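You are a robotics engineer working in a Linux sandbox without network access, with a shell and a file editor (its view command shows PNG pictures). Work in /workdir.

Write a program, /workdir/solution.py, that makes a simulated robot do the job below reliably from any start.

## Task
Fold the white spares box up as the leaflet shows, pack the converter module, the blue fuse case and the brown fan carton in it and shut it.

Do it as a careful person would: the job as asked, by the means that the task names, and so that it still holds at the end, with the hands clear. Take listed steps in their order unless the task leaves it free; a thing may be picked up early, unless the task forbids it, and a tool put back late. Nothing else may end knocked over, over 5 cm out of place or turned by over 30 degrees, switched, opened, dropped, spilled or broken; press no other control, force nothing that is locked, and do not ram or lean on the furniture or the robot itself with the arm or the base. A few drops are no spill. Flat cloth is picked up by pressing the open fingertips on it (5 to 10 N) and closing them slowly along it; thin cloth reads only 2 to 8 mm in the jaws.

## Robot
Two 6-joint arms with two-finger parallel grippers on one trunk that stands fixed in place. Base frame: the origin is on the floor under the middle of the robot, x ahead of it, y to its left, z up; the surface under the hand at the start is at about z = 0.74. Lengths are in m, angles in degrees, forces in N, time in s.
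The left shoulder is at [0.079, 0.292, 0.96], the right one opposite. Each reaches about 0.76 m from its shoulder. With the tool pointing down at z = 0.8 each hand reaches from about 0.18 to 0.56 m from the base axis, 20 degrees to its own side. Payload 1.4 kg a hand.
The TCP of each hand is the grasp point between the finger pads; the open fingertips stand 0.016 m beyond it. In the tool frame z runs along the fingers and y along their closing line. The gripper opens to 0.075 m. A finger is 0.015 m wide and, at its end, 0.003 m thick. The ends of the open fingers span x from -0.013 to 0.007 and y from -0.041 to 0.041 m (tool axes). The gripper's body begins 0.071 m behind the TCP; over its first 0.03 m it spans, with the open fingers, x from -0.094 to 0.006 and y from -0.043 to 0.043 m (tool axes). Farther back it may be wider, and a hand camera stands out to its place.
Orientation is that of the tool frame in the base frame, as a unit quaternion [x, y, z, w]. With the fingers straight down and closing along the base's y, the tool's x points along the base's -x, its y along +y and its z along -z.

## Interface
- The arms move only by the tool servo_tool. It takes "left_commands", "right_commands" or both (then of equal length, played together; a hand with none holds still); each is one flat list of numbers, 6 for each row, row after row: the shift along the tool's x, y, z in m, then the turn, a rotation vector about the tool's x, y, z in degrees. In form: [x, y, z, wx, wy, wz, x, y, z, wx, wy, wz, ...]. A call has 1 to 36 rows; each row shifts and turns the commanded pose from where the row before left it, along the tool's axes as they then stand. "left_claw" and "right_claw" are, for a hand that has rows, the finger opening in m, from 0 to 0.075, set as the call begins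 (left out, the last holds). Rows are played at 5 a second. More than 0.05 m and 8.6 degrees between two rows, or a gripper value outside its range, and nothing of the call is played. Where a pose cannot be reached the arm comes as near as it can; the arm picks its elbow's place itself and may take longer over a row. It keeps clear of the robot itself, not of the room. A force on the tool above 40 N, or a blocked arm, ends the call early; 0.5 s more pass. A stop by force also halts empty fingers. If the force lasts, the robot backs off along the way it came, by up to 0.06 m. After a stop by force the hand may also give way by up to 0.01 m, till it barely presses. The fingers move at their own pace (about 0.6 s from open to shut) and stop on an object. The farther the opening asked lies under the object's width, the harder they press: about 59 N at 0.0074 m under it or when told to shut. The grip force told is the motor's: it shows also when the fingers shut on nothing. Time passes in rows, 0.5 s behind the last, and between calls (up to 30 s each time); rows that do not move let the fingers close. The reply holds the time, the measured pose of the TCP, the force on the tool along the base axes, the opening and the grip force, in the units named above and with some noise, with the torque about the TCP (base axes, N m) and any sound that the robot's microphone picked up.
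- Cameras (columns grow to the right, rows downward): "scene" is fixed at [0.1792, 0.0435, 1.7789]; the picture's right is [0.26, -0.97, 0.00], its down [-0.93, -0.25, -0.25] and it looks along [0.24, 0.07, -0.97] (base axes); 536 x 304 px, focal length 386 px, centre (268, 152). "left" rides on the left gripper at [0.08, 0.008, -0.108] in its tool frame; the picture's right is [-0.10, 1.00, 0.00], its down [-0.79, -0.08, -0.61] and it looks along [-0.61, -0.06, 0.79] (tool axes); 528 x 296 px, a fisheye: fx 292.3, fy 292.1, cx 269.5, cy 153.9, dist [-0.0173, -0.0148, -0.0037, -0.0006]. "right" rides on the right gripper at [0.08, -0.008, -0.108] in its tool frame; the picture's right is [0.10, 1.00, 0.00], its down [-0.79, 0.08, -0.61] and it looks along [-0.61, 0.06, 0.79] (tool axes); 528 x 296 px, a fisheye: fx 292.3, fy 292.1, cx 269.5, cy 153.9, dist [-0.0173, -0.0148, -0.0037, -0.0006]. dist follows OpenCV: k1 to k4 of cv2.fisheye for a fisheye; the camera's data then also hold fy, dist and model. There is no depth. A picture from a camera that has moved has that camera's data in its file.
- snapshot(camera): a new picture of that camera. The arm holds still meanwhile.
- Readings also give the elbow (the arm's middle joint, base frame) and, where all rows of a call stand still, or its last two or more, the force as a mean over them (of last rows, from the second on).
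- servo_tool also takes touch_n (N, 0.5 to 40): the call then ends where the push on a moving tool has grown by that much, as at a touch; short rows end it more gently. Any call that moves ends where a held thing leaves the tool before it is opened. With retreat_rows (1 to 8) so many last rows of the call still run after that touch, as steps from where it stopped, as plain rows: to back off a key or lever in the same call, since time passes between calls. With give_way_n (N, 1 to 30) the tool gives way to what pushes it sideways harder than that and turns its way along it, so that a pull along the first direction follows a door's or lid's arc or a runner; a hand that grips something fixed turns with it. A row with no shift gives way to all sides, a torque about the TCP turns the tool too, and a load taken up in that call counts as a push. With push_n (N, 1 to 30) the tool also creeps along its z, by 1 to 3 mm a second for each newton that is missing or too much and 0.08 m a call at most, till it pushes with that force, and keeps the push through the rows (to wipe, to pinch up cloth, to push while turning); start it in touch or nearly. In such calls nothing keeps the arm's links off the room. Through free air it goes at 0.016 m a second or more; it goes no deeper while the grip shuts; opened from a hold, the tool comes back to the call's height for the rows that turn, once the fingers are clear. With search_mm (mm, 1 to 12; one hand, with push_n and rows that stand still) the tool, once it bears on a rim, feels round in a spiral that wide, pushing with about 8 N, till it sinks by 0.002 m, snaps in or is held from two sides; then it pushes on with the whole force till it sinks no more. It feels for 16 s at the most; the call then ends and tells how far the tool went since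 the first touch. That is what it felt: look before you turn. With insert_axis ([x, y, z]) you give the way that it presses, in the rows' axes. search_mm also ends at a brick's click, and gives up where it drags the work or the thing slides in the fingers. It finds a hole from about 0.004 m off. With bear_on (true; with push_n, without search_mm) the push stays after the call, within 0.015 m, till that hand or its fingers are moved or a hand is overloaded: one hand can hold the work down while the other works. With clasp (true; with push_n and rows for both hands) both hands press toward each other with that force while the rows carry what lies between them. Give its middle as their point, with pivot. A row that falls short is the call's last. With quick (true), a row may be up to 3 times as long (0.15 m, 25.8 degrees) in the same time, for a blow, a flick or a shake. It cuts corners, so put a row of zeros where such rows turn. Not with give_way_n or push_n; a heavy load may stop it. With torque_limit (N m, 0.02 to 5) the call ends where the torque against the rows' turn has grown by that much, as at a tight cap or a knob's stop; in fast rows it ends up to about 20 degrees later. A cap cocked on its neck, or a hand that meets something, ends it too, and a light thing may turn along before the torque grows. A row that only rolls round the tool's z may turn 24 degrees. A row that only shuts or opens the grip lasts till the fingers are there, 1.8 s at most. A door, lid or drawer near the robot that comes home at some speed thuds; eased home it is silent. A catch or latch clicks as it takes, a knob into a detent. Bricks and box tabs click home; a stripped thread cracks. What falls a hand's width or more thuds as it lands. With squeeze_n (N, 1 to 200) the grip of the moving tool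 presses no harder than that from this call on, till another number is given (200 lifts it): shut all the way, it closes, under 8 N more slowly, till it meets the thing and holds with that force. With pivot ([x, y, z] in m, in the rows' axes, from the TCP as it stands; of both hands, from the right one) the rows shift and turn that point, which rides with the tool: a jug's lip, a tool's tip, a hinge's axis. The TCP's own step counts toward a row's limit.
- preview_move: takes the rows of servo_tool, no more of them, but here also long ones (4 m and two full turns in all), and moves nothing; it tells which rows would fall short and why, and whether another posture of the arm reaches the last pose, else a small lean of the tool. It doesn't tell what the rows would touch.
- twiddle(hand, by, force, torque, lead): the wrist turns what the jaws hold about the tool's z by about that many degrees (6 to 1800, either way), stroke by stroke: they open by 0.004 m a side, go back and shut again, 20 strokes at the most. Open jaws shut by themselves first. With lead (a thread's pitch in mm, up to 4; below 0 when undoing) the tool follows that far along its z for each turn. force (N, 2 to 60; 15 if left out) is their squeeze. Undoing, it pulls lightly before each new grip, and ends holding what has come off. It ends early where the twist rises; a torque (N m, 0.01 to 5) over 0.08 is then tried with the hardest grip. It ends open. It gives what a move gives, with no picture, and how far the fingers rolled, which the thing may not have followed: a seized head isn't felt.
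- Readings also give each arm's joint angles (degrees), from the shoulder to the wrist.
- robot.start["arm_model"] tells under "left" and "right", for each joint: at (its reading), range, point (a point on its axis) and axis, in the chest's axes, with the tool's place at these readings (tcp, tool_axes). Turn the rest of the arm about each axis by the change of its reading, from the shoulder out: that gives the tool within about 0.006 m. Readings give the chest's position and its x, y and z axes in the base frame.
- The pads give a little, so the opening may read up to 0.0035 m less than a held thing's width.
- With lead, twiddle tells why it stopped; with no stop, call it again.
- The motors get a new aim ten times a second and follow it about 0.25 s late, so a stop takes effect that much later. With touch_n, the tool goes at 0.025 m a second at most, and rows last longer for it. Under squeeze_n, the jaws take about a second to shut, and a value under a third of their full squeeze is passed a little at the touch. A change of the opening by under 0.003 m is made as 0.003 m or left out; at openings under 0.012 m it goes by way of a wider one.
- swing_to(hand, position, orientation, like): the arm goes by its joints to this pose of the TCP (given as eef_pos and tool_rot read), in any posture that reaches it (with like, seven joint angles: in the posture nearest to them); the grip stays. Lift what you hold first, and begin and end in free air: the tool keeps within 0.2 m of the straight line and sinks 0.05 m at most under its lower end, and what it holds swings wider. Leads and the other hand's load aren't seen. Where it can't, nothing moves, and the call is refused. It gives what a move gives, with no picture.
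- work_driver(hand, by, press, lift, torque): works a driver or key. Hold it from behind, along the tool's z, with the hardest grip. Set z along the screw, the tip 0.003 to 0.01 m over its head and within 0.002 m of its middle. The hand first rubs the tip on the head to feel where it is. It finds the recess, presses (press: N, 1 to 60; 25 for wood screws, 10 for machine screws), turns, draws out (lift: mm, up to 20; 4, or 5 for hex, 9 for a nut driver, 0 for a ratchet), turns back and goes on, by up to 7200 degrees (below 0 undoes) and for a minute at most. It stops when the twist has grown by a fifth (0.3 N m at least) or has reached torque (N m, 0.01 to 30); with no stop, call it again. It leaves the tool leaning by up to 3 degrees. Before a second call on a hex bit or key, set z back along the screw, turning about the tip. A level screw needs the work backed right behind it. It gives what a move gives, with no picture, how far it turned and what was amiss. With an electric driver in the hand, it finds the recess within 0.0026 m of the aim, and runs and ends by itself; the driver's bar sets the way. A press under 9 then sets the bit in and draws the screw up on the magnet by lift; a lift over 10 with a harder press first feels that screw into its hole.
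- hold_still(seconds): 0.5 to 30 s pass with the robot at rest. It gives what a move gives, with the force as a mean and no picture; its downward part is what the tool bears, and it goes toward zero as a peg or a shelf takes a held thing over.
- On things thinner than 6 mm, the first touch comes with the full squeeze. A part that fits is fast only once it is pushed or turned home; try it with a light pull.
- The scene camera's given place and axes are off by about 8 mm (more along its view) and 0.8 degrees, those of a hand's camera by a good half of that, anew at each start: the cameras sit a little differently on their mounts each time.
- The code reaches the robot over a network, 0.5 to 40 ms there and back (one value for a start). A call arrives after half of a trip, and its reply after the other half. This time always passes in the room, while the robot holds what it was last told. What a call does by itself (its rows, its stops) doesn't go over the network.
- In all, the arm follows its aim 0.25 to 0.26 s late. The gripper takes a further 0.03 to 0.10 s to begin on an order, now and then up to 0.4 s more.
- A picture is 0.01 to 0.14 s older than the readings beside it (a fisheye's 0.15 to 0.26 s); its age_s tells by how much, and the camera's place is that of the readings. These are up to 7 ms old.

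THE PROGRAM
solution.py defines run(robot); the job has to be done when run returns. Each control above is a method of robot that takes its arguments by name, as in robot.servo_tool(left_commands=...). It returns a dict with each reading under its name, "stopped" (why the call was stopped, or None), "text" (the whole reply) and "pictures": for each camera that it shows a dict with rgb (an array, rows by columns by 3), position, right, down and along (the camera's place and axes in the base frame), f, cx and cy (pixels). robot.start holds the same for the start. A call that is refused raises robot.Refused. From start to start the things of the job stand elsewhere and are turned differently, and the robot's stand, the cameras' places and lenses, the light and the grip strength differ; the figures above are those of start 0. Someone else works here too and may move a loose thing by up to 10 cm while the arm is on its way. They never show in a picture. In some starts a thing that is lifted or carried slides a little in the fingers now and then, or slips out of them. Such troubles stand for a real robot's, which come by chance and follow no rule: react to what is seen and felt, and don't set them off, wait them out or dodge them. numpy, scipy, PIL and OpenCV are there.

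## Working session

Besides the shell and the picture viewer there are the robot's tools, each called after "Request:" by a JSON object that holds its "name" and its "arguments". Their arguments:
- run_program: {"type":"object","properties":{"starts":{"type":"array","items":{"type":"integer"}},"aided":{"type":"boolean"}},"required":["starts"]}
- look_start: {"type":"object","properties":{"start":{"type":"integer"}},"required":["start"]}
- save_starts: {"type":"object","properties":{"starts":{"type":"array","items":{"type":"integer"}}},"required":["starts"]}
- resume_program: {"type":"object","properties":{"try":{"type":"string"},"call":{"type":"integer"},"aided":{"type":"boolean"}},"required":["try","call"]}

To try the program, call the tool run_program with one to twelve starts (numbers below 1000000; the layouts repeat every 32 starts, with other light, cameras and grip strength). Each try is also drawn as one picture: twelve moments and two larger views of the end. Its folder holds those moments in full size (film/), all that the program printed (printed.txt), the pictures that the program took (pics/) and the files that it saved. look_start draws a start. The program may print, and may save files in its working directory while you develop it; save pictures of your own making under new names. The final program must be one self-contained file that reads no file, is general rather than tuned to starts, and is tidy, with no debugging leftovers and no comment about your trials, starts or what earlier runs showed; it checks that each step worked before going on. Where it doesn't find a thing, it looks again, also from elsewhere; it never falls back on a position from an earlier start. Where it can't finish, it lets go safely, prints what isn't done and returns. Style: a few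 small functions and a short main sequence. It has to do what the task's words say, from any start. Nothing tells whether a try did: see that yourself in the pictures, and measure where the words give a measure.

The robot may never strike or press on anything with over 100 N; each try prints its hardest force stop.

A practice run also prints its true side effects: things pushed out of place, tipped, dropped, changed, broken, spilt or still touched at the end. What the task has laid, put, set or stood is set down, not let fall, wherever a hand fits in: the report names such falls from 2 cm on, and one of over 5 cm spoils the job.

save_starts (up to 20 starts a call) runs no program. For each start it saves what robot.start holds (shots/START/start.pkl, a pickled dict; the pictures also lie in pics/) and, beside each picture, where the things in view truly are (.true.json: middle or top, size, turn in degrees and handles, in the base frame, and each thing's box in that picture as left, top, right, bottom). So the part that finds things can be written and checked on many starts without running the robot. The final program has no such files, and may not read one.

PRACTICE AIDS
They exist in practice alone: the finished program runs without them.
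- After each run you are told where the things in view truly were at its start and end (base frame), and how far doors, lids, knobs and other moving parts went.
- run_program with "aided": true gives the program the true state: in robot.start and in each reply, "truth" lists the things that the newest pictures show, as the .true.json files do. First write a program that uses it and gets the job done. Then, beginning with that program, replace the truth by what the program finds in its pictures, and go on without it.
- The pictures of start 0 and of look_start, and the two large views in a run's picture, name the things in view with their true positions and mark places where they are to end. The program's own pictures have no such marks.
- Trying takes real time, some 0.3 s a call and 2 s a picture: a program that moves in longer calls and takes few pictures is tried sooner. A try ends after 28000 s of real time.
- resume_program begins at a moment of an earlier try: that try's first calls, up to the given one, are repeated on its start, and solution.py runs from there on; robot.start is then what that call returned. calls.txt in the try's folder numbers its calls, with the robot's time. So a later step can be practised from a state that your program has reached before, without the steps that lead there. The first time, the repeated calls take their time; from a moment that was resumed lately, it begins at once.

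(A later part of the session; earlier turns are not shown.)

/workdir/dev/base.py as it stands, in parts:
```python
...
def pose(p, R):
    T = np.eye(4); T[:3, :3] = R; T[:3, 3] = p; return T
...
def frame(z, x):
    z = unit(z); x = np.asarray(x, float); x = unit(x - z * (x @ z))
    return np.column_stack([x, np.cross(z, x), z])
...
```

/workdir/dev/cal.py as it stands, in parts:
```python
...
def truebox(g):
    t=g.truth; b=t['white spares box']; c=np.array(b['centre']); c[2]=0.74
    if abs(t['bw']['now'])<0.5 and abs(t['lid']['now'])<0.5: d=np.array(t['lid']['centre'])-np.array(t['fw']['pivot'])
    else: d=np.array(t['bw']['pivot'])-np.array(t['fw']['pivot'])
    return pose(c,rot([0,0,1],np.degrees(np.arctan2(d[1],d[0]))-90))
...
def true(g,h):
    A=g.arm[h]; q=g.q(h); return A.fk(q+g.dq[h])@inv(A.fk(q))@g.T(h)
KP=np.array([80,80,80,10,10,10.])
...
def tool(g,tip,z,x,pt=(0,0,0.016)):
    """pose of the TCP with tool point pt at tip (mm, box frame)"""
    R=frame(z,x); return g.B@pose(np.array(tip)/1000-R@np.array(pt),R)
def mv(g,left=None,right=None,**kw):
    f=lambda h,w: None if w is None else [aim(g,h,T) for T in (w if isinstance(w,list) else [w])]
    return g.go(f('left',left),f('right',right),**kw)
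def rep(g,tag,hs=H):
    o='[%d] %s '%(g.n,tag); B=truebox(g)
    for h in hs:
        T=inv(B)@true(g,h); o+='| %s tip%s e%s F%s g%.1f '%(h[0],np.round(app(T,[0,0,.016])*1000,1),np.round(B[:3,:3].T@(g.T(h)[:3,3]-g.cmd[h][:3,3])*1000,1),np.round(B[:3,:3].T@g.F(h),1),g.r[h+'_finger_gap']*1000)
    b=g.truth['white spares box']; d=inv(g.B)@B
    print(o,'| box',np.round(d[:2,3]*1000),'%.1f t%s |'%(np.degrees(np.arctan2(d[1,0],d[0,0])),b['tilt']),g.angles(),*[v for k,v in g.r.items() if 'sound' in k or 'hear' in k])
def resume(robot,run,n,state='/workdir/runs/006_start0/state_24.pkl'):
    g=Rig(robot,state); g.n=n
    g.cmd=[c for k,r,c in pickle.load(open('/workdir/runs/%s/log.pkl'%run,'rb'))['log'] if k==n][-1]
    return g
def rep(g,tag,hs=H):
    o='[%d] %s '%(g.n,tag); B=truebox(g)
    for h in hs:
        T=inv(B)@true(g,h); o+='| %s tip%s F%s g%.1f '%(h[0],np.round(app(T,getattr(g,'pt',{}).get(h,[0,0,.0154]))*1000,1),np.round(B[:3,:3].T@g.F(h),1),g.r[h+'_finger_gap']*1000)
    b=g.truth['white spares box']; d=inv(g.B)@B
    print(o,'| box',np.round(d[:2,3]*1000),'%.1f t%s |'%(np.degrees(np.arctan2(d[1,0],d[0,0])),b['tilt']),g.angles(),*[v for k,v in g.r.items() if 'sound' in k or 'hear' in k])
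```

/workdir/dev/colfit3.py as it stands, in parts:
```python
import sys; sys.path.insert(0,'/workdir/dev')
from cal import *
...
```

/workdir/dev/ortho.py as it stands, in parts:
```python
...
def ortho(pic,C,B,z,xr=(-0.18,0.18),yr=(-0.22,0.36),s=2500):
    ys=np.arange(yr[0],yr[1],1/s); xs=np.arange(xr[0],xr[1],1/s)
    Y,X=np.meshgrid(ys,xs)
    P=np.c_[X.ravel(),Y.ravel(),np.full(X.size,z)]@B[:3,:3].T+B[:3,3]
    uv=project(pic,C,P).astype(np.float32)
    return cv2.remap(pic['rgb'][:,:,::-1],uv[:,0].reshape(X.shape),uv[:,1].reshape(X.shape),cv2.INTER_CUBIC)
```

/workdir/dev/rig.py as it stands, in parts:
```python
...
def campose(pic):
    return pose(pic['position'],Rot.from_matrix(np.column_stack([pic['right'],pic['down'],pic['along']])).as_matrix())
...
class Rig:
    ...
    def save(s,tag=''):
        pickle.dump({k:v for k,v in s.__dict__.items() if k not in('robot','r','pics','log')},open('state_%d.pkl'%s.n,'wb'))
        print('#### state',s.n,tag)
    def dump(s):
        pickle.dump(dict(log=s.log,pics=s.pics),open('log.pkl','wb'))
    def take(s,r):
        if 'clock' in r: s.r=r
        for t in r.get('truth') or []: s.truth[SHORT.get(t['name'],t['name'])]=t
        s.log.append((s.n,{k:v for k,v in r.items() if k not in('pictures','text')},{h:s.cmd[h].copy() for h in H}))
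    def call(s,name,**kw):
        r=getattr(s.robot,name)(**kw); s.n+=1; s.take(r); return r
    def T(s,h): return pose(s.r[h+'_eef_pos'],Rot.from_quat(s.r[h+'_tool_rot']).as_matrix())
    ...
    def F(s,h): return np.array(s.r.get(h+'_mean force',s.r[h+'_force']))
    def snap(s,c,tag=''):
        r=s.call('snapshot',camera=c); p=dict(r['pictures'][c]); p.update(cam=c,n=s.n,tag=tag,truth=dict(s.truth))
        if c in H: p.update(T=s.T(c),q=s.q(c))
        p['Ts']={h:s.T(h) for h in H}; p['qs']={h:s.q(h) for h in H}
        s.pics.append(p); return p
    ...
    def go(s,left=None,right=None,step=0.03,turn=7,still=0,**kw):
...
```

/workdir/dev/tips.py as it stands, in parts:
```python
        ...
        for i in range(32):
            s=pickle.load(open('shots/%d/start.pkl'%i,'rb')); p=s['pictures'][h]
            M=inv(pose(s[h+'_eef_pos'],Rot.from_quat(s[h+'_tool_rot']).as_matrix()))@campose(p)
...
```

```bash
cd /workdir
cat > solution.py <<'EOF'
import sys; sys.path.insert(0,'/workdir/dev')
from cal import *
def run(robot):
    g=resume(robot,'015_start0',94)
    try: main(g)
    finally: g.dump()
def arc(a,r,off=3.3,y=35,dx=0):
    a=np.radians(a); return [-101.5-r*np.cos(a)-off*np.sin(a)+dx,y,1.5+r*np.sin(a)-off*np.cos(a)]
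def main(g):
    g.B=truebox(g); sL=lambda: g.truth['sL']['now']
    g.go(left=g.cmd['left'],left_claw=.075,still=2); print('rest',sL())
    Lz=lambda b:[np.sin(np.radians(b)),-0.4,-np.cos(np.radians(b))]
    mv(g,left=[tool(g,[-125,20,60],Lz(-20),[0,1,0]),tool(g,[-170,35,60],Lz(15),[0,1,0])])
    g.go(left=g.cmd['left'],left_claw=0,squeeze_n=200,still=2); g.snap('scene'); g.B=truebox(g)
    R=lambda z:tool(g,[10,5,z],[.15,.8,-1],[0,-1,0])
    mv(g,right=[R(60),R(10),(R(3),np.array([0,0,-14.]))],right_claw=0,squeeze_n=200)
    L=lambda p,b,d=0:tool(g,p,Lz(b),[0,1,0],(0,0,.0154-d))
    mv(g,left=[L([-170,35,60],15),L([-170,35,6],25)],left_claw=0,still=1); rep(g,'ready')
    for a in (21,35,50,65,80):
        mv(g,left=L(arc(a,53,1.5,dx=5),25 if a<60 else 15,.016),step=0.01,still=1); rep(g,'%d'%a,['left'])
    for top in (90,105,120,135,150,165):
        mv(g,left=[L(arc(a,38),5 if a<100 else -5) for a in range(75,top+1,15)],step=0.01,still=1); a=sL(); F=g.B[:3,:3].T@g.F('left')
        mv(g,left=[L(arc(a,38),5 if a<100 else -5) for a in range(top,74,-15)]+[L([-160,35,30],15)],step=0.02,still=1); b=sL()
        g.call('hold_still',seconds=5); print(g.n,'top',a,np.round(F,1),'rest',b,sL())
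    g.call('hold_still',seconds=30); rep(g,'wait',['left'])
    g.snap('left')
EOF
```

```text
(no output)
```

Request:
{"name": "resume_program", "arguments": {"try": "015_start0", "call": 94, "aided": true}}

```text
start 0: the program crashed; ended at 201 s after 21 calls; force stops 0; side effects: sp box is still touched; picture: runs/021_start0/film.png
truly, at the start (base frame, m): white spares box middle [0.415, 0.133, 0.741], turned -5.0 degrees; converter module middle [0.571, -0.081, 0.749], turned -130.0 degrees; white spares box inside top [0.415, 0.135, 0.743], turned -5.0 degrees; blue fuse case middle [0.406, -0.308, 0.749], turned -120.0 degrees; brown fan carton middle [0.434, -0.145, 0.749], turned 18.0 degrees; white spares box left side middle [0.287, 0.144, 0.741], turned to 0.0 degrees (shut 90.0, open 0.0); white spares box back wall middle [0.424, 0.241, 0.741], turned to -0.0 degrees (shut 90.0, open 0.0); white spares box left back ear middle [0.297, 0.251, 0.741], turned to 0.0 degrees (shut 90.0, open 0.0); white spares box front wall middle [0.406, 0.025, 0.741], turned to -0.0 degrees (shut 90.0, open 0.0); white spares box left front ear middle [0.278, 0.037, 0.741], turned to -0.0 degrees (shut 90.0, open 0.0); white spares box wall top middle [0.403, -0.005, 0.741], turned to -0.0 degrees (shut 90.0, open 0.0); white spares box right side middle [0.543, 0.122, 0.741], turned to 0.0 degrees (shut 90.0, open 0.0); white spares box lid middle [0.433, 0.344, 0.741], turned to 0.0 degrees (shut 90.0, open 0.0); white spares box left lid wing middle [0.317, 0.357, 0.741], turned to 0.0 degrees (shut 90.0, open 0.0); white spares box right back ear middle [0.552, 0.229, 0.741], turned to 0.0 degrees (shut 90.0, open 0.0); white spares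 box inner wall middle [0.4, -0.034, 0.741], turned to -0.0 degrees (shut 90.0, open 0.0)
truly, at the end (base frame, m): white spares box middle [0.435, 0.08, 0.741], turned -9.0 degrees; converter module middle [0.577, -0.084, 0.749], turned -125.0 degrees; white spares box inside top [0.435, 0.082, 0.743], turned -9.0 degrees; blue fuse case middle [0.406, -0.308, 0.749], turned -120.0 degrees; brown fan carton middle [0.431, -0.151, 0.749], turned 15.0 degrees; white spares box left side middle [0.31, 0.1, 0.752], turned to 22.8 degrees (shut 90.0, open 0.0); white spares box left back ear middle [0.327, 0.206, 0.752], turned to 0.2 degrees (shut 90.0, open 0.0); white spares box front wall middle [0.418, -0.027, 0.742], turned to 0.3 degrees (shut 90.0, open 0.0); white spares box wall top middle [0.414, -0.056, 0.742], turned to 0.0 degrees (shut 90.0, open 0.0); white spares box back wall middle [0.452, 0.187, 0.742], turned to 0.1 degrees (shut 90.0, open 0.0); white spares box right side middle [0.562, 0.061, 0.742], turned to 0.1 degrees (shut 90.0, open 0.0); white spares box inner wall middle [0.409, -0.085, 0.742], turned to 0.1 degrees (shut 90.0, open 0.0); white spares box right front ear middle [0.545, -0.046, 0.742], turned to 0.3 degrees (shut 90.0, open 0.0); white spares box left front ear middle [0.294, -0.007, 0.752], turned to 0.1 degrees (shut 90.0, open 0.0); white spares box right back ear middle [0.578, 0.167, 0.742], turned to 0.2 degrees (shut 90.0, open 0.0); white spares box left lid wing middle [0.352, 0.31, 0.742], turned to 0.1 degrees (shut 90.0, open 0.0)
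truly, parts that move: white spares box left side turns from 90 (shut) to 0 (open) degrees: 0 at the start, 0 to 50.8 on the way, 22.8 at the end; white spares box back wall turns from 90 (shut) to 0 (open) degrees: -0 at the start, -0 to 0.4 on the way, 0.1 at the end; white spares box left back ear turns from 90 (shut) to 0 (open) degrees: 0 at the start, 0 to 0.2 on the way, 0.2 at the end; white spares box front wall turns from 90 (shut) to 0 (open) degrees: -0 at the start, -0 to 0.4 on the way, 0.3 at the end; white spares box left front ear turns from 90 (shut) to 0 (open) degrees: -0 at the start, -0 to 0.1 on the way, 0.1 at the end; white spares box wall top turns from 90 (shut) to 0 (open) degrees: -0 at the start, -0 to -0 on the way, 0 at the end; white spares box right side turns from 90 (shut) to 0 (open) degrees: 0 at the start, 0 to 0.1 on the way, 0.1 at the end; white spares box lid turns from 90 (shut) to 0 (open) degrees: 0 at the start, -0.1 to 0 on the way, 0 at the end
rest 20.9
[100] ready | l tip[-166.5   33.8    7.5] F[0.4 0.4 0.5] g0.0 | r tip[ 3.1 -5.8 -2.3] F[-0.9  0.1 12.8] g0.0  | box [0. 0.] 0.0 t0 | sL=20.9 bw=0.4 ebL=0.2 fw=0.4 ebR=0.2 efR=0.3
[101] 21 | l tip[-149.1   31.5    4.4] F[-6.5  1.   9.2] g0.0  | box [0. 0.] 0.0 t0 | sL=18.3 bw=0.4 ebL=0.2 fw=0.4 ebR=0.2 efR=0.3
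[102] 35 | l tip[-146.6   31.9   10.7] F[-1.3  0.1 -0.7] g0.0  | box [0. 0.] 0.0 t0 | sL=25.2 bw=0.4 ebL=0.2 fw=0.4 ebR=0.2 efR=0.3
[103] 50 | l tip[-142.3   32.7   19.3] F[-2.6 -0.7 -2.3] g0.0  | box [0. 0.] 0.0 t0 | sL=34.9 bw=0.4 ebL=0.2 fw=0.4 ebR=0.2 efR=0.3
[104] 65 | l tip[-140.    33.8   26.1] F[-5.1  0.2  0.5] g0.0  | box [0. 0.] 0.0 t0 | sL=42.6 bw=0.4 ebL=0.2 fw=0.3 ebR=0.2 efR=0.3
[105] 80 | l tip[-139.1   34.9   27.3] F[-6.2  1.4 -1.6] g0.0  | box [0. 0.] 0.0 t0 | sL=43.9 bw=0.4 ebL=0.2 fw=0.3 ebR=0.2 efR=0.3
108 top 47.4 [-6.4 -0.2 -1.5] rest 22.8 22.8
111 top 22.8 [-3.3  1.2  0.2] rest 22.8 22.8
114 top 22.8 [-3.8  1.   1.9] rest 22.8 22.8
STOP  ['left : row 11 (row 11: the arm would meet the other arm; short by 0.004 m and 0.0 degrees)']
Traceback (most recent call last):
  File "solution.py", line 5, in run
    try: main(g)
         ~~~~^^^
  File "solution.py", line 22, in main
    mv(g,left=[L(arc(a,38),5 if a<100 else -5) for a in range(75,top+1,15)],step=0.01,still=1); a=sL(); F=g.B[:3,:3].T@g.F('left')
    ~~^^^^^^^^^^^^^^^^^^^^^^^^^^^^^^^^^^^^^^^^^^^^^^^^^^^^^^^^^^^^^^^^^^^^^^^^^^^^^^^^^^^^^^^^
  File "/workdir/dev/cal.py", line 83, in mv
    return g.go(f('left',left),f('right',right),**kw)
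           ~~~~^^^^^^^^^^^^^^^^^^^^^^^^^^^^^^^^^^^^^^
  File "/workdir/dev/rig.py", line 78, in go
    if short and getattr(s,'strict',True): raise RuntimeError('short')
                                           ^^^^^^^^^^^^^^^^^^^^^^^^^^^
RuntimeError: short
```

```bash
cd /workdir; cat dev/ortho.py | head -30; python3 - <<'EOF'
import json,glob,collections
c=collections.Counter()
for i in range(32):
    for f in glob.glob('shots/%d/pics/*.true.json'%i):
        for t in json.load(open(f))['things']:
            if 'spares' not in t['name']: c[t['name']]+=1
print(c)
EOF
```

```text
from rig import *
def ortho(pic,C,B,z,xr=(-0.18,0.18),yr=(-0.22,0.36),s=2500):
    ys=np.arange(yr[0],yr[1],1/s); xs=np.arange(xr[0],xr[1],1/s)
    Y,X=np.meshgrid(ys,xs)
    P=np.c_[X.ravel(),Y.ravel(),np.full(X.size,z)]@B[:3,:3].T+B[:3,3]
    uv=project(pic,C,P).astype(np.float32)
    return cv2.remap(pic['rgb'][:,:,::-1],uv[:,0].reshape(X.shape),uv[:,1].reshape(X.shape),cv2.INTER_CUBIC)
Counter({'converter module': 96, 'blue fuse case': 96, 'brown fan carton': 96, 'leaflet': 3})
```

```bash
cd /workdir; cat > dev/maps.py <<'EOF'
import sys; sys.path.insert(0,'/workdir/dev')
from ortho import *
import json
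S=340; tiles=[]
for i in range(32):
    s=pickle.load(open('shots/%d/start.pkl'%i,'rb')); p=s['pictures']['scene']
    im=ortho(p,campose(p),np.eye(4),0.74,(0.0,0.9),(-0.5,0.8),S)[::-1,::-1].copy()
    px=lambda x,y:(int((0.8-y)*S),int((0.9-x)*S))
    for x in np.arange(.1,.9,.1): cv2.line(im,px(x,-.5),px(x,-.47),(0,255,255),1)
    cv2.line(im,px(.167,-.44),px(.167,.44),(0,0,255),1); cv2.line(im,px(.1,0),px(.8,0),(255,255,0),1)
    P=np.array([(-155,-139),(-100,-139),(-100,-196),(100,-196),(100,-139),(155,-139),(155,264),(90,334),(-90,334),(-155,264)])/1000+[.375,0]
    cv2.polylines(im,[np.array([px(*q) for q in P])],True,(0,255,0),1)
    cv2.putText(im,str(i),(5,18),0,.6,(0,0,255),2); tiles.append(im)
for k in range(2):
    cv2.imwrite('v/map%d.png'%k,np.vstack([np.hstack(tiles[k*16+r*4:k*16+r*4+4]) for r in range(4)]))
EOF
python3 dev/maps.py; grep -h -o '"name": "leaflet[^}]*' shots/*/pics/*.true.json
```

```text
"name": "leaflet", "centre": [0.684, 0.256, 0.873], "size": [0.42, 0.193, 0.265], "yaw": -101.0, "tilt": 0, "foot_top_z": [0.74, 1.005], "box": [195, 182, 438, 369]
"name": "leaflet", "centre": [0.684, 0.256, 0.873], "size": [0.42, 0.193, 0.265], "yaw": -101.0, "tilt": 0, "foot_top_z": [0.74, 1.005], "box": [273, 194, 480, 380]
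"name": "leaflet", "centre": [0.684, 0.256, 0.873], "size": [0.42, 0.193, 0.265], "yaw": -101.0, "tilt": 0, "foot_top_z": [0.74, 1.005], "box": [123, 25, 271, 170]
```

View /workdir/v/map0.png

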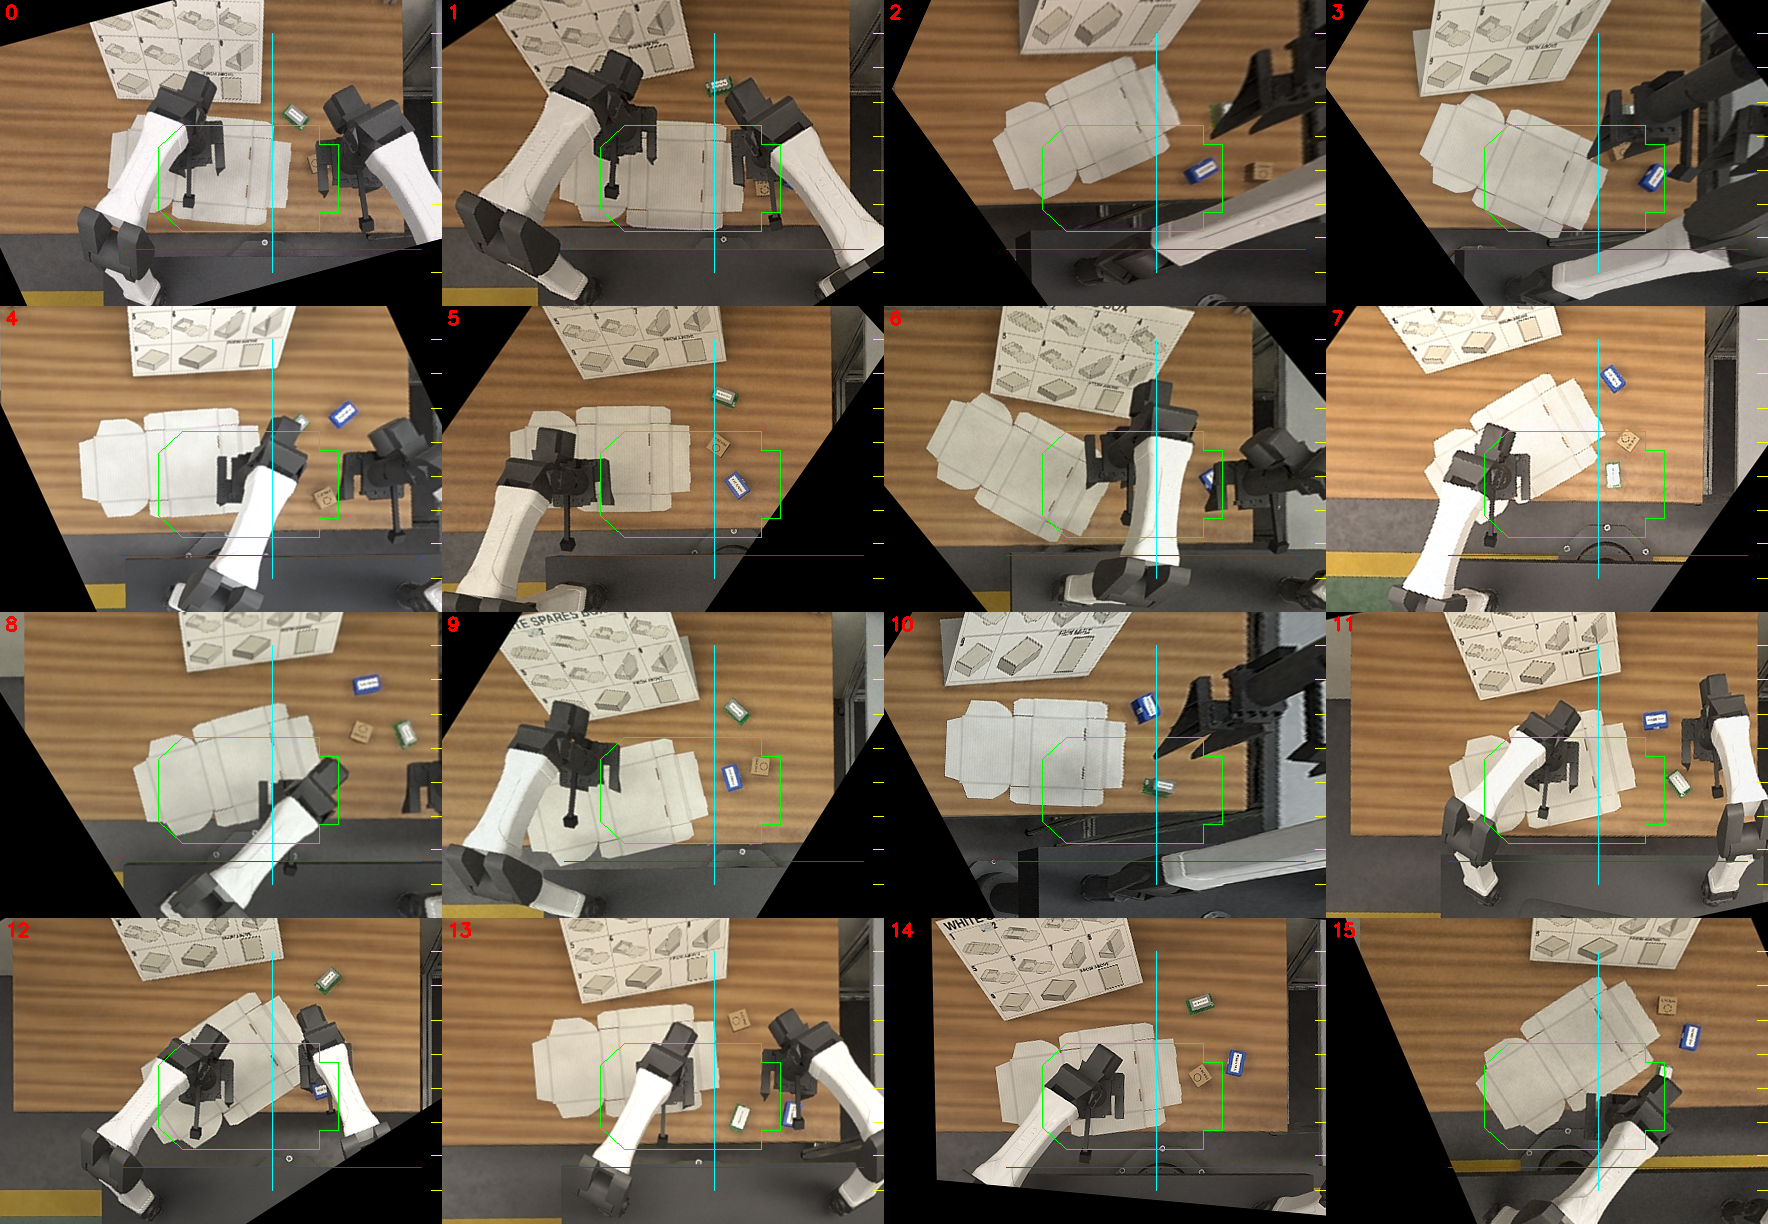

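View /workdir/v/map1.png

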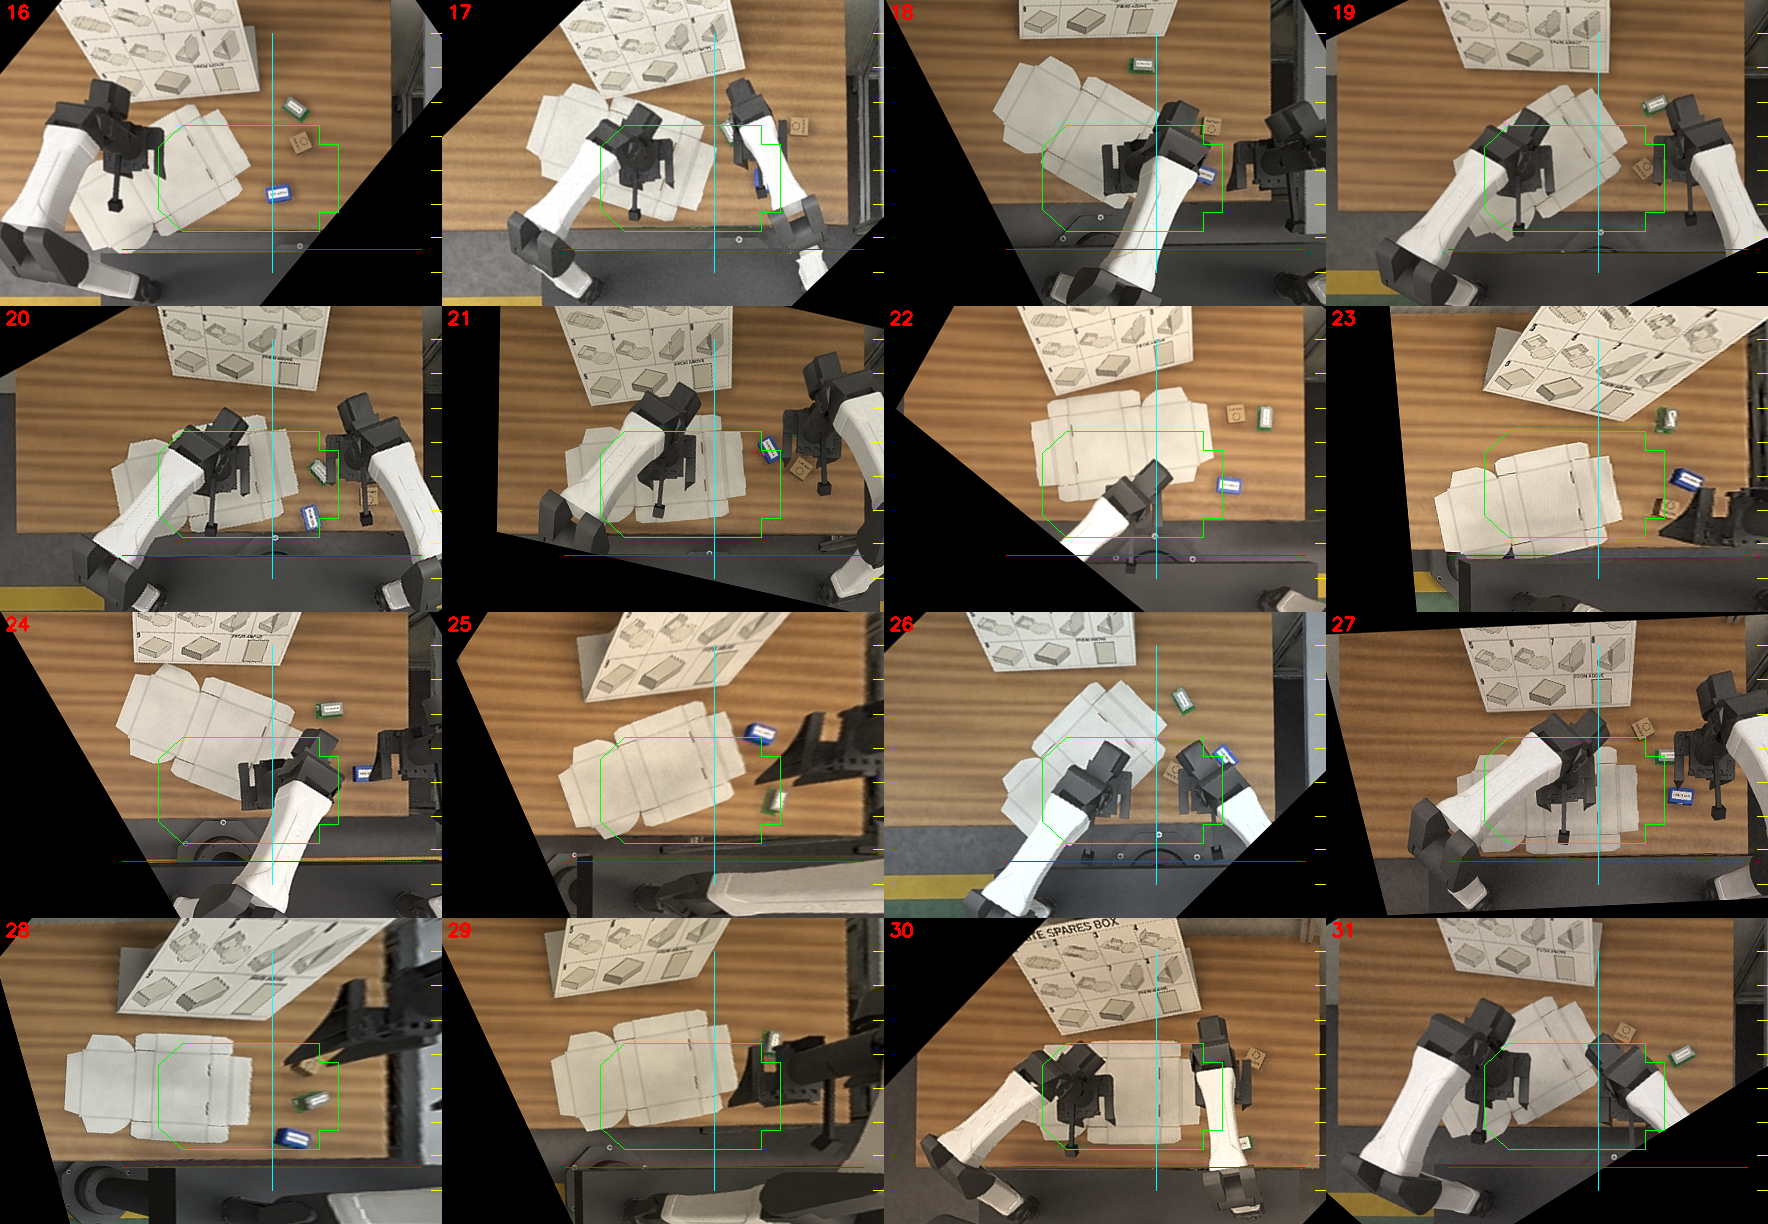

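```bash
cd /workdir
cat >> dev/cal.py <<'EOF'
def track(g,h,Ts,gain=0.8,cap=(6,6,5,22,22,8),off=None,**kw):
    """closed loop along true poses; returns the joint offset reached"""
    A=g.arm[h]; off=np.zeros(6) if off is None else off
    for T in Ts:
        q,e=A.ik(T,g.q(h)+g.dq[h]); q=q-g.dq[h]
        g.go(**{h:A.fk(q+off)},**kw)
        off=np.clip(off+gain*(q-g.q(h)),-np.array(cap),cap)
    return off
EOF
cat > solution.py <<'EOF'
import sys; sys.path.insert(0,'/workdir/dev')
from cal import *
def run(robot):
    g=resume(robot,'021_start0',100)
    try: main(g)
    finally: g.dump()
def arc(a,r,off=3.3,y=45,dx=0):
    a=np.radians(a); return [-101.5-r*np.cos(a)-off*np.sin(a)+dx,y,1.5+r*np.sin(a)-off*np.cos(a)]
def main(g):
    g.B=truebox(g); sL=lambda: g.truth['sL']['now']
    Lz=lambda b:[np.sin(np.radians(b)),-0.6,-np.cos(np.radians(b))]
    L=lambda p,b,d=0:tool(g,p,Lz(b),[0,1,0],(0,0,.0154-d))
    def E(a): return L(arc(a,53,1.5,dx=-3),25 if a<60 else 15,.014)
    def G(a): return L(arc(a,40),15 if a<100 else 0)
    def fold(path,hold=0):
        off=track(g,'left',path+path[-1:]*2,step=0.01)
        a=sL(); F=g.B[:3,:3].T@g.F('left')
        if hold: g.call('hold_still',seconds=hold)
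        off=track(g,'left',path[::-2]+path[:1],off=off,step=0.02); mv(g,left=L([-170,45,12],25),still=1)
        print(g.n,'top',a,np.round(F,1),'hold',hold,'rest',sL())
    up=lambda a:[E(x) for x in range(max(25,int(sL())-5),min(a,70)+1,5)]+[G(x) for x in range(80,a+1,10)]
    fold(up(60)); fold(up(60)); fold(up(60),30); fold(up(90)); fold(up(90),30)
    g.save()
    for top in (110,130,150): fold(up(top))
    g.call('hold_still',seconds=30); rep(g,'wait',['left'])
    g.snap('left')
EOF
```

```text
(no output)
```

Request:
{"name": "resume_program", "arguments": {"try": "021_start0", "call": 100, "aided": true}}

```text
start 0: the program ran to its end; ended at 397 s after 180 calls; force stops 0; side effects: sp box is still touched; picture: runs/022_start0/film.png
truly, at the start (base frame, m): white spares box middle [0.415, 0.133, 0.741], turned -5.0 degrees; converter module middle [0.571, -0.081, 0.749], turned -130.0 degrees; white spares box inside top [0.415, 0.135, 0.743], turned -5.0 degrees; blue fuse case middle [0.406, -0.308, 0.749], turned -120.0 degrees; brown fan carton middle [0.434, -0.145, 0.749], turned 18.0 degrees; white spares box left side middle [0.287, 0.144, 0.741], turned to 0.0 degrees (shut 90.0, open 0.0); white spares box back wall middle [0.424, 0.241, 0.741], turned to -0.0 degrees (shut 90.0, open 0.0); white spares box left back ear middle [0.297, 0.251, 0.741], turned to 0.0 degrees (shut 90.0, open 0.0); white spares box front wall middle [0.406, 0.025, 0.741], turned to -0.0 degrees (shut 90.0, open 0.0); white spares box left front ear middle [0.278, 0.037, 0.741], turned to -0.0 degrees (shut 90.0, open 0.0); white spares box wall top middle [0.403, -0.005, 0.741], turned to -0.0 degrees (shut 90.0, open 0.0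); white spares box right side middle [0.543, 0.122, 0.741], turned to 0.0 degrees (shut 90.0, open 0.0); white spares box lid middle [0.433, 0.344, 0.741], turned to 0.0 degrees (shut 90.0, open 0.0); white spares box left lid wing middle [0.317, 0.357, 0.741], turned to 0.0 degrees (shut 90.0, open 0.0); white spares box right back ear middle [0.552, 0.229, 0.741], turned to 0.0 degrees (shut 90.0, open 0.0); white spares box inner wall middle [0.4, -0.034, 0.741], turned to -0.0 degrees (shut 90.0, open 0.0)
truly, at the end (base frame, m): white spares box middle [0.44, 0.078, 0.741], turned -8.0 degrees; converter module middle [0.582, -0.088, 0.749], turned -125.0 degrees; white spares box inside top [0.44, 0.079, 0.743], turned -8.0 degrees; blue fuse case middle [0.406, -0.308, 0.749], turned -120.0 degrees; brown fan carton middle [0.431, -0.151, 0.749], turned 15.0 degrees; white spares box left side middle [0.314, 0.096, 0.749], turned to 16.2 degrees (shut 90.0, open 0.0); white spares box left back ear middle [0.33, 0.203, 0.749], turned to 0.1 degrees (shut 90.0, open 0.0); white spares box front wall middle [0.424, -0.029, 0.742], turned to 0.0 degrees (shut 90.0, open 0.0); white spares box wall top middle [0.42, -0.059, 0.742], turned to 0.0 degrees (shut 90.0, open 0.0); white spares box back wall middle [0.456, 0.185, 0.741], turned to 0.0 degrees (shut 90.0, open 0.0); white spares box right side middle [0.567, 0.059, 0.742], turned to 0.1 degrees (shut 90.0, open 0.0); white spares box inner wall middle [0.415, -0.088, 0.742], turned to 0.0 degrees (shut 90.0, open 0.0); white spares box left front ear middle [0.299, -0.01, 0.749], turned to 0.1 degrees (shut 90.0, open 0.0); white spares box right front ear middle [0.551, -0.048, 0.742], turned to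 0.9 degrees (shut 90.0, open 0.0); white spares box right back ear middle [0.583, 0.165, 0.742], turned to 0.2 degrees (shut 90.0, open 0.0); white spares box left lid wing middle [0.356, 0.307, 0.742], turned to 0.0 degrees (shut 90.0, open 0.0)
truly, parts that move: white spares box left side turns from 90 (shut) to 0 (open) degrees: 0 at the start, 0 to 50.8 on the way, 16.2 at the end; white spares box back wall turns from 90 (shut) to 0 (open) degrees: -0 at the start, -0 to 0.4 on the way, 0 at the end; white spares box left back ear turns from 90 (shut) to 0 (open) degrees: 0 at the start, 0 to 0.2 on the way, 0.1 at the end; white spares box front wall turns from 90 (shut) to 0 (open) degrees: -0 at the start, -0 to 0.4 on the way, 0 at the end; white spares box left front ear turns from 90 (shut) to 0 (open) degrees: -0 at the start, -0 to 0.1 on the way, 0.1 at the end; white spares box wall top turns from 90 (shut) to 0 (open) degrees: -0 at the start, -0 to -0 on the way, 0 at the end; white spares box right side turns from 90 (shut) to 0 (open) degrees: 0 at the start, 0 to 0.1 on the way, 0.1 at the end; white spares box lid turns from 90 (shut) to 0 (open) degrees: 0 at the start, -0.1 to 0 on the way, 0 at the end
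116 top 36.3 [-4.7  2.6  3. ] hold 0 rest 22.3
132 top 22.0 [ 0.1  0.1 -0.9] hold 0 rest 16.0
149 top 16.0 [-1.3 -0.1 -0.1] hold 30 rest 16.0
171 top 16.2 [ 0.4 -1.   0.9] hold 0 rest 16.3
194 top 16.3 [-0.8  0.4  0.8] hold 30 rest 16.1
#### state 194 
219 top 16.1 [ 3.2 -1.  -1.1] hold 0 rest 16.1
247 top 16.1 [ 1.6 -0.9 -0.6] hold 0 rest 16.1
278 top 16.2 [-2.3  0.   2.9] hold 0 rest 16.2
[279] wait | l tip[-174.7   50.6   12.2] F[ 0.7 -0.1 -0.8] g0.0  | box [ 6. -2.] 1.0 t0 | sL=16.2 ebR=0.2 efR=0.9
```

```bash
cd /workdir; cat > dev/prim.py <<'EOF'
from cal import *
TZ=.0154
def load(g,h,T,F=None,pt=(0,0,TZ),M=None,q0=None,off=0):
    """command that brings the true tool to T while it pushes with F (base axes) at its point pt"""
    A=g.arm[h]; A2=A.rng; A.rng=A2+g.dq[h][:,None]
    q,e=A.ik(T,(g.q(h) if q0 is None else q0)+g.dq[h]); A.rng=A2
    if e>5e-4 or (np.abs(q-g.dq[h]-A2.mean(1))>np.diff(A2,axis=1)[:,0]/2-1.5).any(): print('UNREACH',h,np.round(T[:3,3],3),np.round(q-g.dq[h]),round(e,4))
    if F is not None:
        F=np.array(F,float); q=q+np.degrees(A.jac(q)[1].T@np.r_[F,np.cross(T[:3,:3]@pt,F)+(0 if M is None else M)]/KP)
    return A.fk(q-g.dq[h]+off)
def at(p,R,pt=(0,0,TZ)): return pose(np.array(p)-R@np.array(pt),R)
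def boxpose(x,y,yaw): return pose([x,y,.74],rot([0,0,1],yaw))
def yawof(B): return np.degrees(np.arctan2(B[1,0],B[0,0]))
def drag(g,h,B1,spot,xdir,F=10,tries=3):
    """spot (mm) and camera direction in the box frame"""
    for _ in range(tries):
        g.snap('scene'); B0=truebox(g); d=inv(B0)@B1
        print('drag err',np.round(d[:2,3]*1000),round(yawof(d),1))
        if np.linalg.norm(d[:2,3])<.006 and abs(yawof(d))<2: break
        Tb=lambda z:at(np.r_[spot,z]/1000,frame([0,0,-1],xdir))
        g.go(**{h:[load(g,h,B0@Tb(70)),load(g,h,B0@Tb(10))],h+'_claw':.075})
        g.go(**{h:load(g,h,B0@Tb(3),[0,0,-F])},step=.01)
        n=int(max(np.linalg.norm(d[:2,3])/.02,abs(yawof(d))/5))+1; off=np.zeros(6); A=g.arm[h]
        for k in list(range(1,n+1))+[n]*2:
            T=pose(B0[:3,3]+(B1[:3,3]-B0[:3,3])*k/n,rot([0,0,1],yawof(B0)+yawof(d)*k/n))@Tb(3)
            g.go(**{h:load(g,h,T,[0,0,-F],off=off)})
            X=true(g,h); X[2,3]=T[2,3]; off=off+.8*(A.ik(T,g.q(h))[0]-A.ik(X,g.q(h))[0])
        X=true(g,h); g.go(**{h:[load(g,h,X),load(g,h,pose(X[:3,3]+[0,0,.07],X[:3,:3]))]},step=.02)
    g.B=truebox(g)
class Crease:
    def __init__(s,g,h,o,u,cam,lean=0):
        s.g=g; s.h=h; s.o=np.array(o,float)/1000; s.u=np.array(u,float); s.cam=np.array(cam,float); s.lean=lean
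    def T(s,uA,zA,gap,b,F=0):
        g=s.g; R0=frame([0,0,-1],s.cam); sg=-np.sign(R0[:,1]@s.u)
        R=rot(np.cross(s.u,[0,0,1]),b)@R0@rot([0,1,0],s.lean)
        pt=(0 if abs(s.lean)<2 else -.007 if s.lean>0 else .0063,sg*gap/2000,TZ); g.pt={s.h:pt}
        T=g.B@at(s.o+s.u*uA/1000+[0,0,zA/1000],R,pt)
        return load(g,s.h,T,[0,0,-F],pt)
    def go(s,*way,claw=None,**kw):
        if claw is not None: kw[s.h+'_claw']=claw/1000
        return s.g.go(**{s.h:[s.T(*w) for w in way]},**kw)
    def gap(s): return s.g.r[s.h+'_finger_gap']*1000
EOF
cat > solution.py <<'EOF'
import sys; sys.path.insert(0,'/workdir/dev')
from prim import *
def run(robot):
    g=Rig(robot,'/workdir/runs/006_start0/state_24.pkl')
    try: main(g)
    finally: g.dump()
def main(g):
    g.go(right=pose([.3,-.35,1.0],DOWN))
    drag(g,'left',boxpose(.375,.2,0),[0,30],[-1,0,0])
    g.save('dragged')
    c=Crease(g,'left',[101.5,0,0],[1,0,0],[0,1,0]); a=lambda: g.truth['sR']['now']
    c.go((-8,60,75,0),claw=75); g.snap('left')
    for i,top in enumerate((20,45,50,50,50)):
        w=8+53.5*np.cos(np.radians(a())); w0=min(75,w+8)
        c.go((-8+w-w0+4,12,w0,-2),claw=w0,squeeze_n=200); c.go((-8+w-w0+4,3,w0,-2,3),step=.005); c.go((-8,3,w,-2,3),claw=w,still=1)
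        c.go((-8,3,w,-2,18)); c.go((-8,3,w,-2,18),claw=0,squeeze_n=10,still=4); a1=a(); w=c.gap(); o=[]
        if w<20: print('pinched',a1); break
        for b in np.linspace(0,top,4)[1:]:
            c.go((-4,3,c.gap(),b,18),turn=5); o.append((a(),round(c.gap())))
        c.go((-4,3,c.gap()+8,top,8),claw=min(75,c.gap()+8),still=1,squeeze_n=200); c.go((-10,3,75,top,3),claw=75,still=1); c.go((-15,12,75,0)); g.B=truebox(g)
        print(g.n,'squeezed',a1,round(w),o,'rest',a())
    g.save(); g.snap('left')
EOF
```

```text
(no output)
```

Request:
{"name": "resume_program", "arguments": {"try": "006_start0", "call": 24, "aided": true}}

```text
start 0: the program ran to its end; ended at 141 s after 78 calls; force stops 0; side effects: sp box is still touched; sp box right side is still touched; picture: runs/023_start0/film.png
truly, at the start (base frame, m): white spares box middle [0.415, 0.133, 0.741], turned -5.0 degrees; converter module middle [0.571, -0.081, 0.749], turned -130.0 degrees; white spares box inside top [0.415, 0.135, 0.743], turned -5.0 degrees; blue fuse case middle [0.406, -0.308, 0.749], turned -120.0 degrees; brown fan carton middle [0.434, -0.145, 0.749], turned 18.0 degrees; white spares box left side middle [0.287, 0.144, 0.741], turned to 0.0 degrees (shut 90.0, open 0.0); white spares box back wall middle [0.424, 0.241, 0.741], turned to -0.0 degrees (shut 90.0, open 0.0); white spares box left back ear middle [0.297, 0.251, 0.741], turned to 0.0 degrees (shut 90.0, open 0.0); white spares box front wall middle [0.406, 0.025, 0.741], turned to -0.0 degrees (shut 90.0, open 0.0); white spares box left front ear middle [0.278, 0.037, 0.741], turned to -0.0 degrees (shut 90.0, open 0.0); white spares box wall top middle [0.403, -0.005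, 0.741], turned to -0.0 degrees (shut 90.0, open 0.0); white spares box right side middle [0.543, 0.122, 0.741], turned to 0.0 degrees (shut 90.0, open 0.0); white spares box lid middle [0.433, 0.344, 0.741], turned to 0.0 degrees (shut 90.0, open 0.0); white spares box left lid wing middle [0.317, 0.357, 0.741], turned to 0.0 degrees (shut 90.0, open 0.0); white spares box right back ear middle [0.552, 0.229, 0.741], turned to 0.0 degrees (shut 90.0, open 0.0); white spares box inner wall middle [0.4, -0.034, 0.741], turned to -0.0 degrees (shut 90.0, open 0.0)
truly, at the end (base frame, m): white spares box middle [0.349, 0.205, 0.741], turned -6.0 degrees; converter module middle [0.571, -0.081, 0.749], turned -130.0 degrees; white spares box inside top [0.35, 0.207, 0.743], turned -6.0 degrees; blue fuse case middle [0.406, -0.308, 0.749], turned -120.0 degrees; brown fan carton middle [0.434, -0.145, 0.749], turned 18.0 degrees; white spares box right side middle [0.454, 0.194, 0.768], turned to 82.9 degrees (shut 90.0, open 0.0); white spares box right front ear middle [0.442, 0.087, 0.768], turned to 0.0 degrees (shut 90.0, open 0.0); white spares box right back ear middle [0.465, 0.301, 0.768], turned to 0.3 degrees (shut 90.0, open 0.0); white spares box front wall middle [0.338, 0.097, 0.742], turned to 0.3 degrees (shut 90.0, open 0.0); white spares box back wall middle [0.361, 0.313, 0.741], turned to 0.1 degrees (shut 90.0, open 0.0); white spares box wall top middle [0.335, 0.068, 0.742], turned to -0.0 degrees (shut 90.0, open 0.0); white spares box inner wall middle [0.332, 0.039, 0.742], turned to -0.0 degrees (shut 90.0, open 0.0); white spares box right lid wing middle [0.489, 0.406, 0.742], turned to 0.1 degrees (shut 90.0, open 0.0); white spares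 box left side middle [0.222, 0.219, 0.742], turned to 0.1 degrees (shut 90.0, open 0.0); white spares box lid middle [0.372, 0.415, 0.742], turned to -0.1 degrees (shut 90.0, open 0.0); white spares box left front ear middle [0.211, 0.112, 0.742], turned to 0.3 degrees (shut 90.0, open 0.0)
truly, parts that move: white spares box left side turns from 90 (shut) to 0 (open) degrees: 0 at the start, 0 to 0.1 on the way, 0.1 at the end; white spares box back wall turns from 90 (shut) to 0 (open) degrees: -0 at the start, -0 to 0.1 on the way, 0.1 at the end; white spares box left back ear turns from 90 (shut) to 0 (open) degrees: 0 at the start, 0 to 0.2 on the way, 0.2 at the end; white spares box front wall turns from 90 (shut) to 0 (open) degrees: -0 at the start, -0 to 0.4 on the way, 0.3 at the end; white spares box left front ear turns from 90 (shut) to 0 (open) degrees: -0 at the start, -0 to 0.3 on the way, 0.3 at the end; white spares box wall top turns from 90 (shut) to 0 (open) degrees: -0 at the start, -0 to -0 on the way, -0 at the end; white spares box right side turns from 90 (shut) to 0 (open) degrees: 0 at the start, 0 to 82.9 on the way, 82.9 at the end; white spares box lid turns from 90 (shut) to 0 (open) degrees: 0 at the start, -0.1 to 0 on the way, -0.1 at the end
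drag err [-46.  63.] 4.9
drag err [-10.  19.] 4.1
drag err [-2.  4.] 3.7
#### state 50 dragged
63 squeezed 0.3 59 [(9.0, 59), (0.8, 44), (0.8, 34)] rest 0.8
74 squeezed 1.8 59 [(17.7, 56), (9.7, 32), (9.7, 13)] rest 9.7
85 squeezed 9.7 59 [(28.8, 55), (40.0, 49), (56.4, 49)] rest 23.8
96 squeezed 27.4 45 [(48.2, 43), (64.9, 42), (80.9, 42)] rest 37.5
pinched 82.9
#### state 101
```

```bash
cd /workdir; cat > solution.py <<'EOF'
import sys; sys.path.insert(0,'/workdir/dev')
from prim import *
def run(robot):
    g=Rig(robot,'/workdir/runs/023_start0/state_101.pkl')
    try: main(g)
    finally: g.dump()
def main(g):
    g.B=truebox(g)
    c=Crease(g,'left',[101.5,0,0],[1,0,0],[0,1,0]); a=lambda: g.truth['sR']['now']
    def cycle(b,hold,z=3):
        c.go((-2,z,3,0,8),claw=0,squeeze_n=40,still=4)
        c.go((-2,z,3,b,8),still=1); a1=a(); m=(g.B[:3,:3].T@g.r['left_ft_torque'])[1]
        for _ in range(hold//30): g.call('hold_still',seconds=30)
        a2=a()
        c.go((-2,z,3,0,4)); c.go((-3,z+1,60,0,0),claw=60,still=3,squeeze_n=200)
        print(g.n,'top',a1,a2,'M',round(m,2),'hold',hold,'rest',a()); g.B=truebox(g)
    cycle(5,0); cycle(5,0); cycle(5,30); cycle(5,120); cycle(5,0)
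    cycle(30,0); cycle(50,0); cycle(50,30); cycle(65,0)
    g.call('hold_still',seconds=30); print(a()); g.save()
    g.snap('left')
EOF
```

```text
(no output)
```

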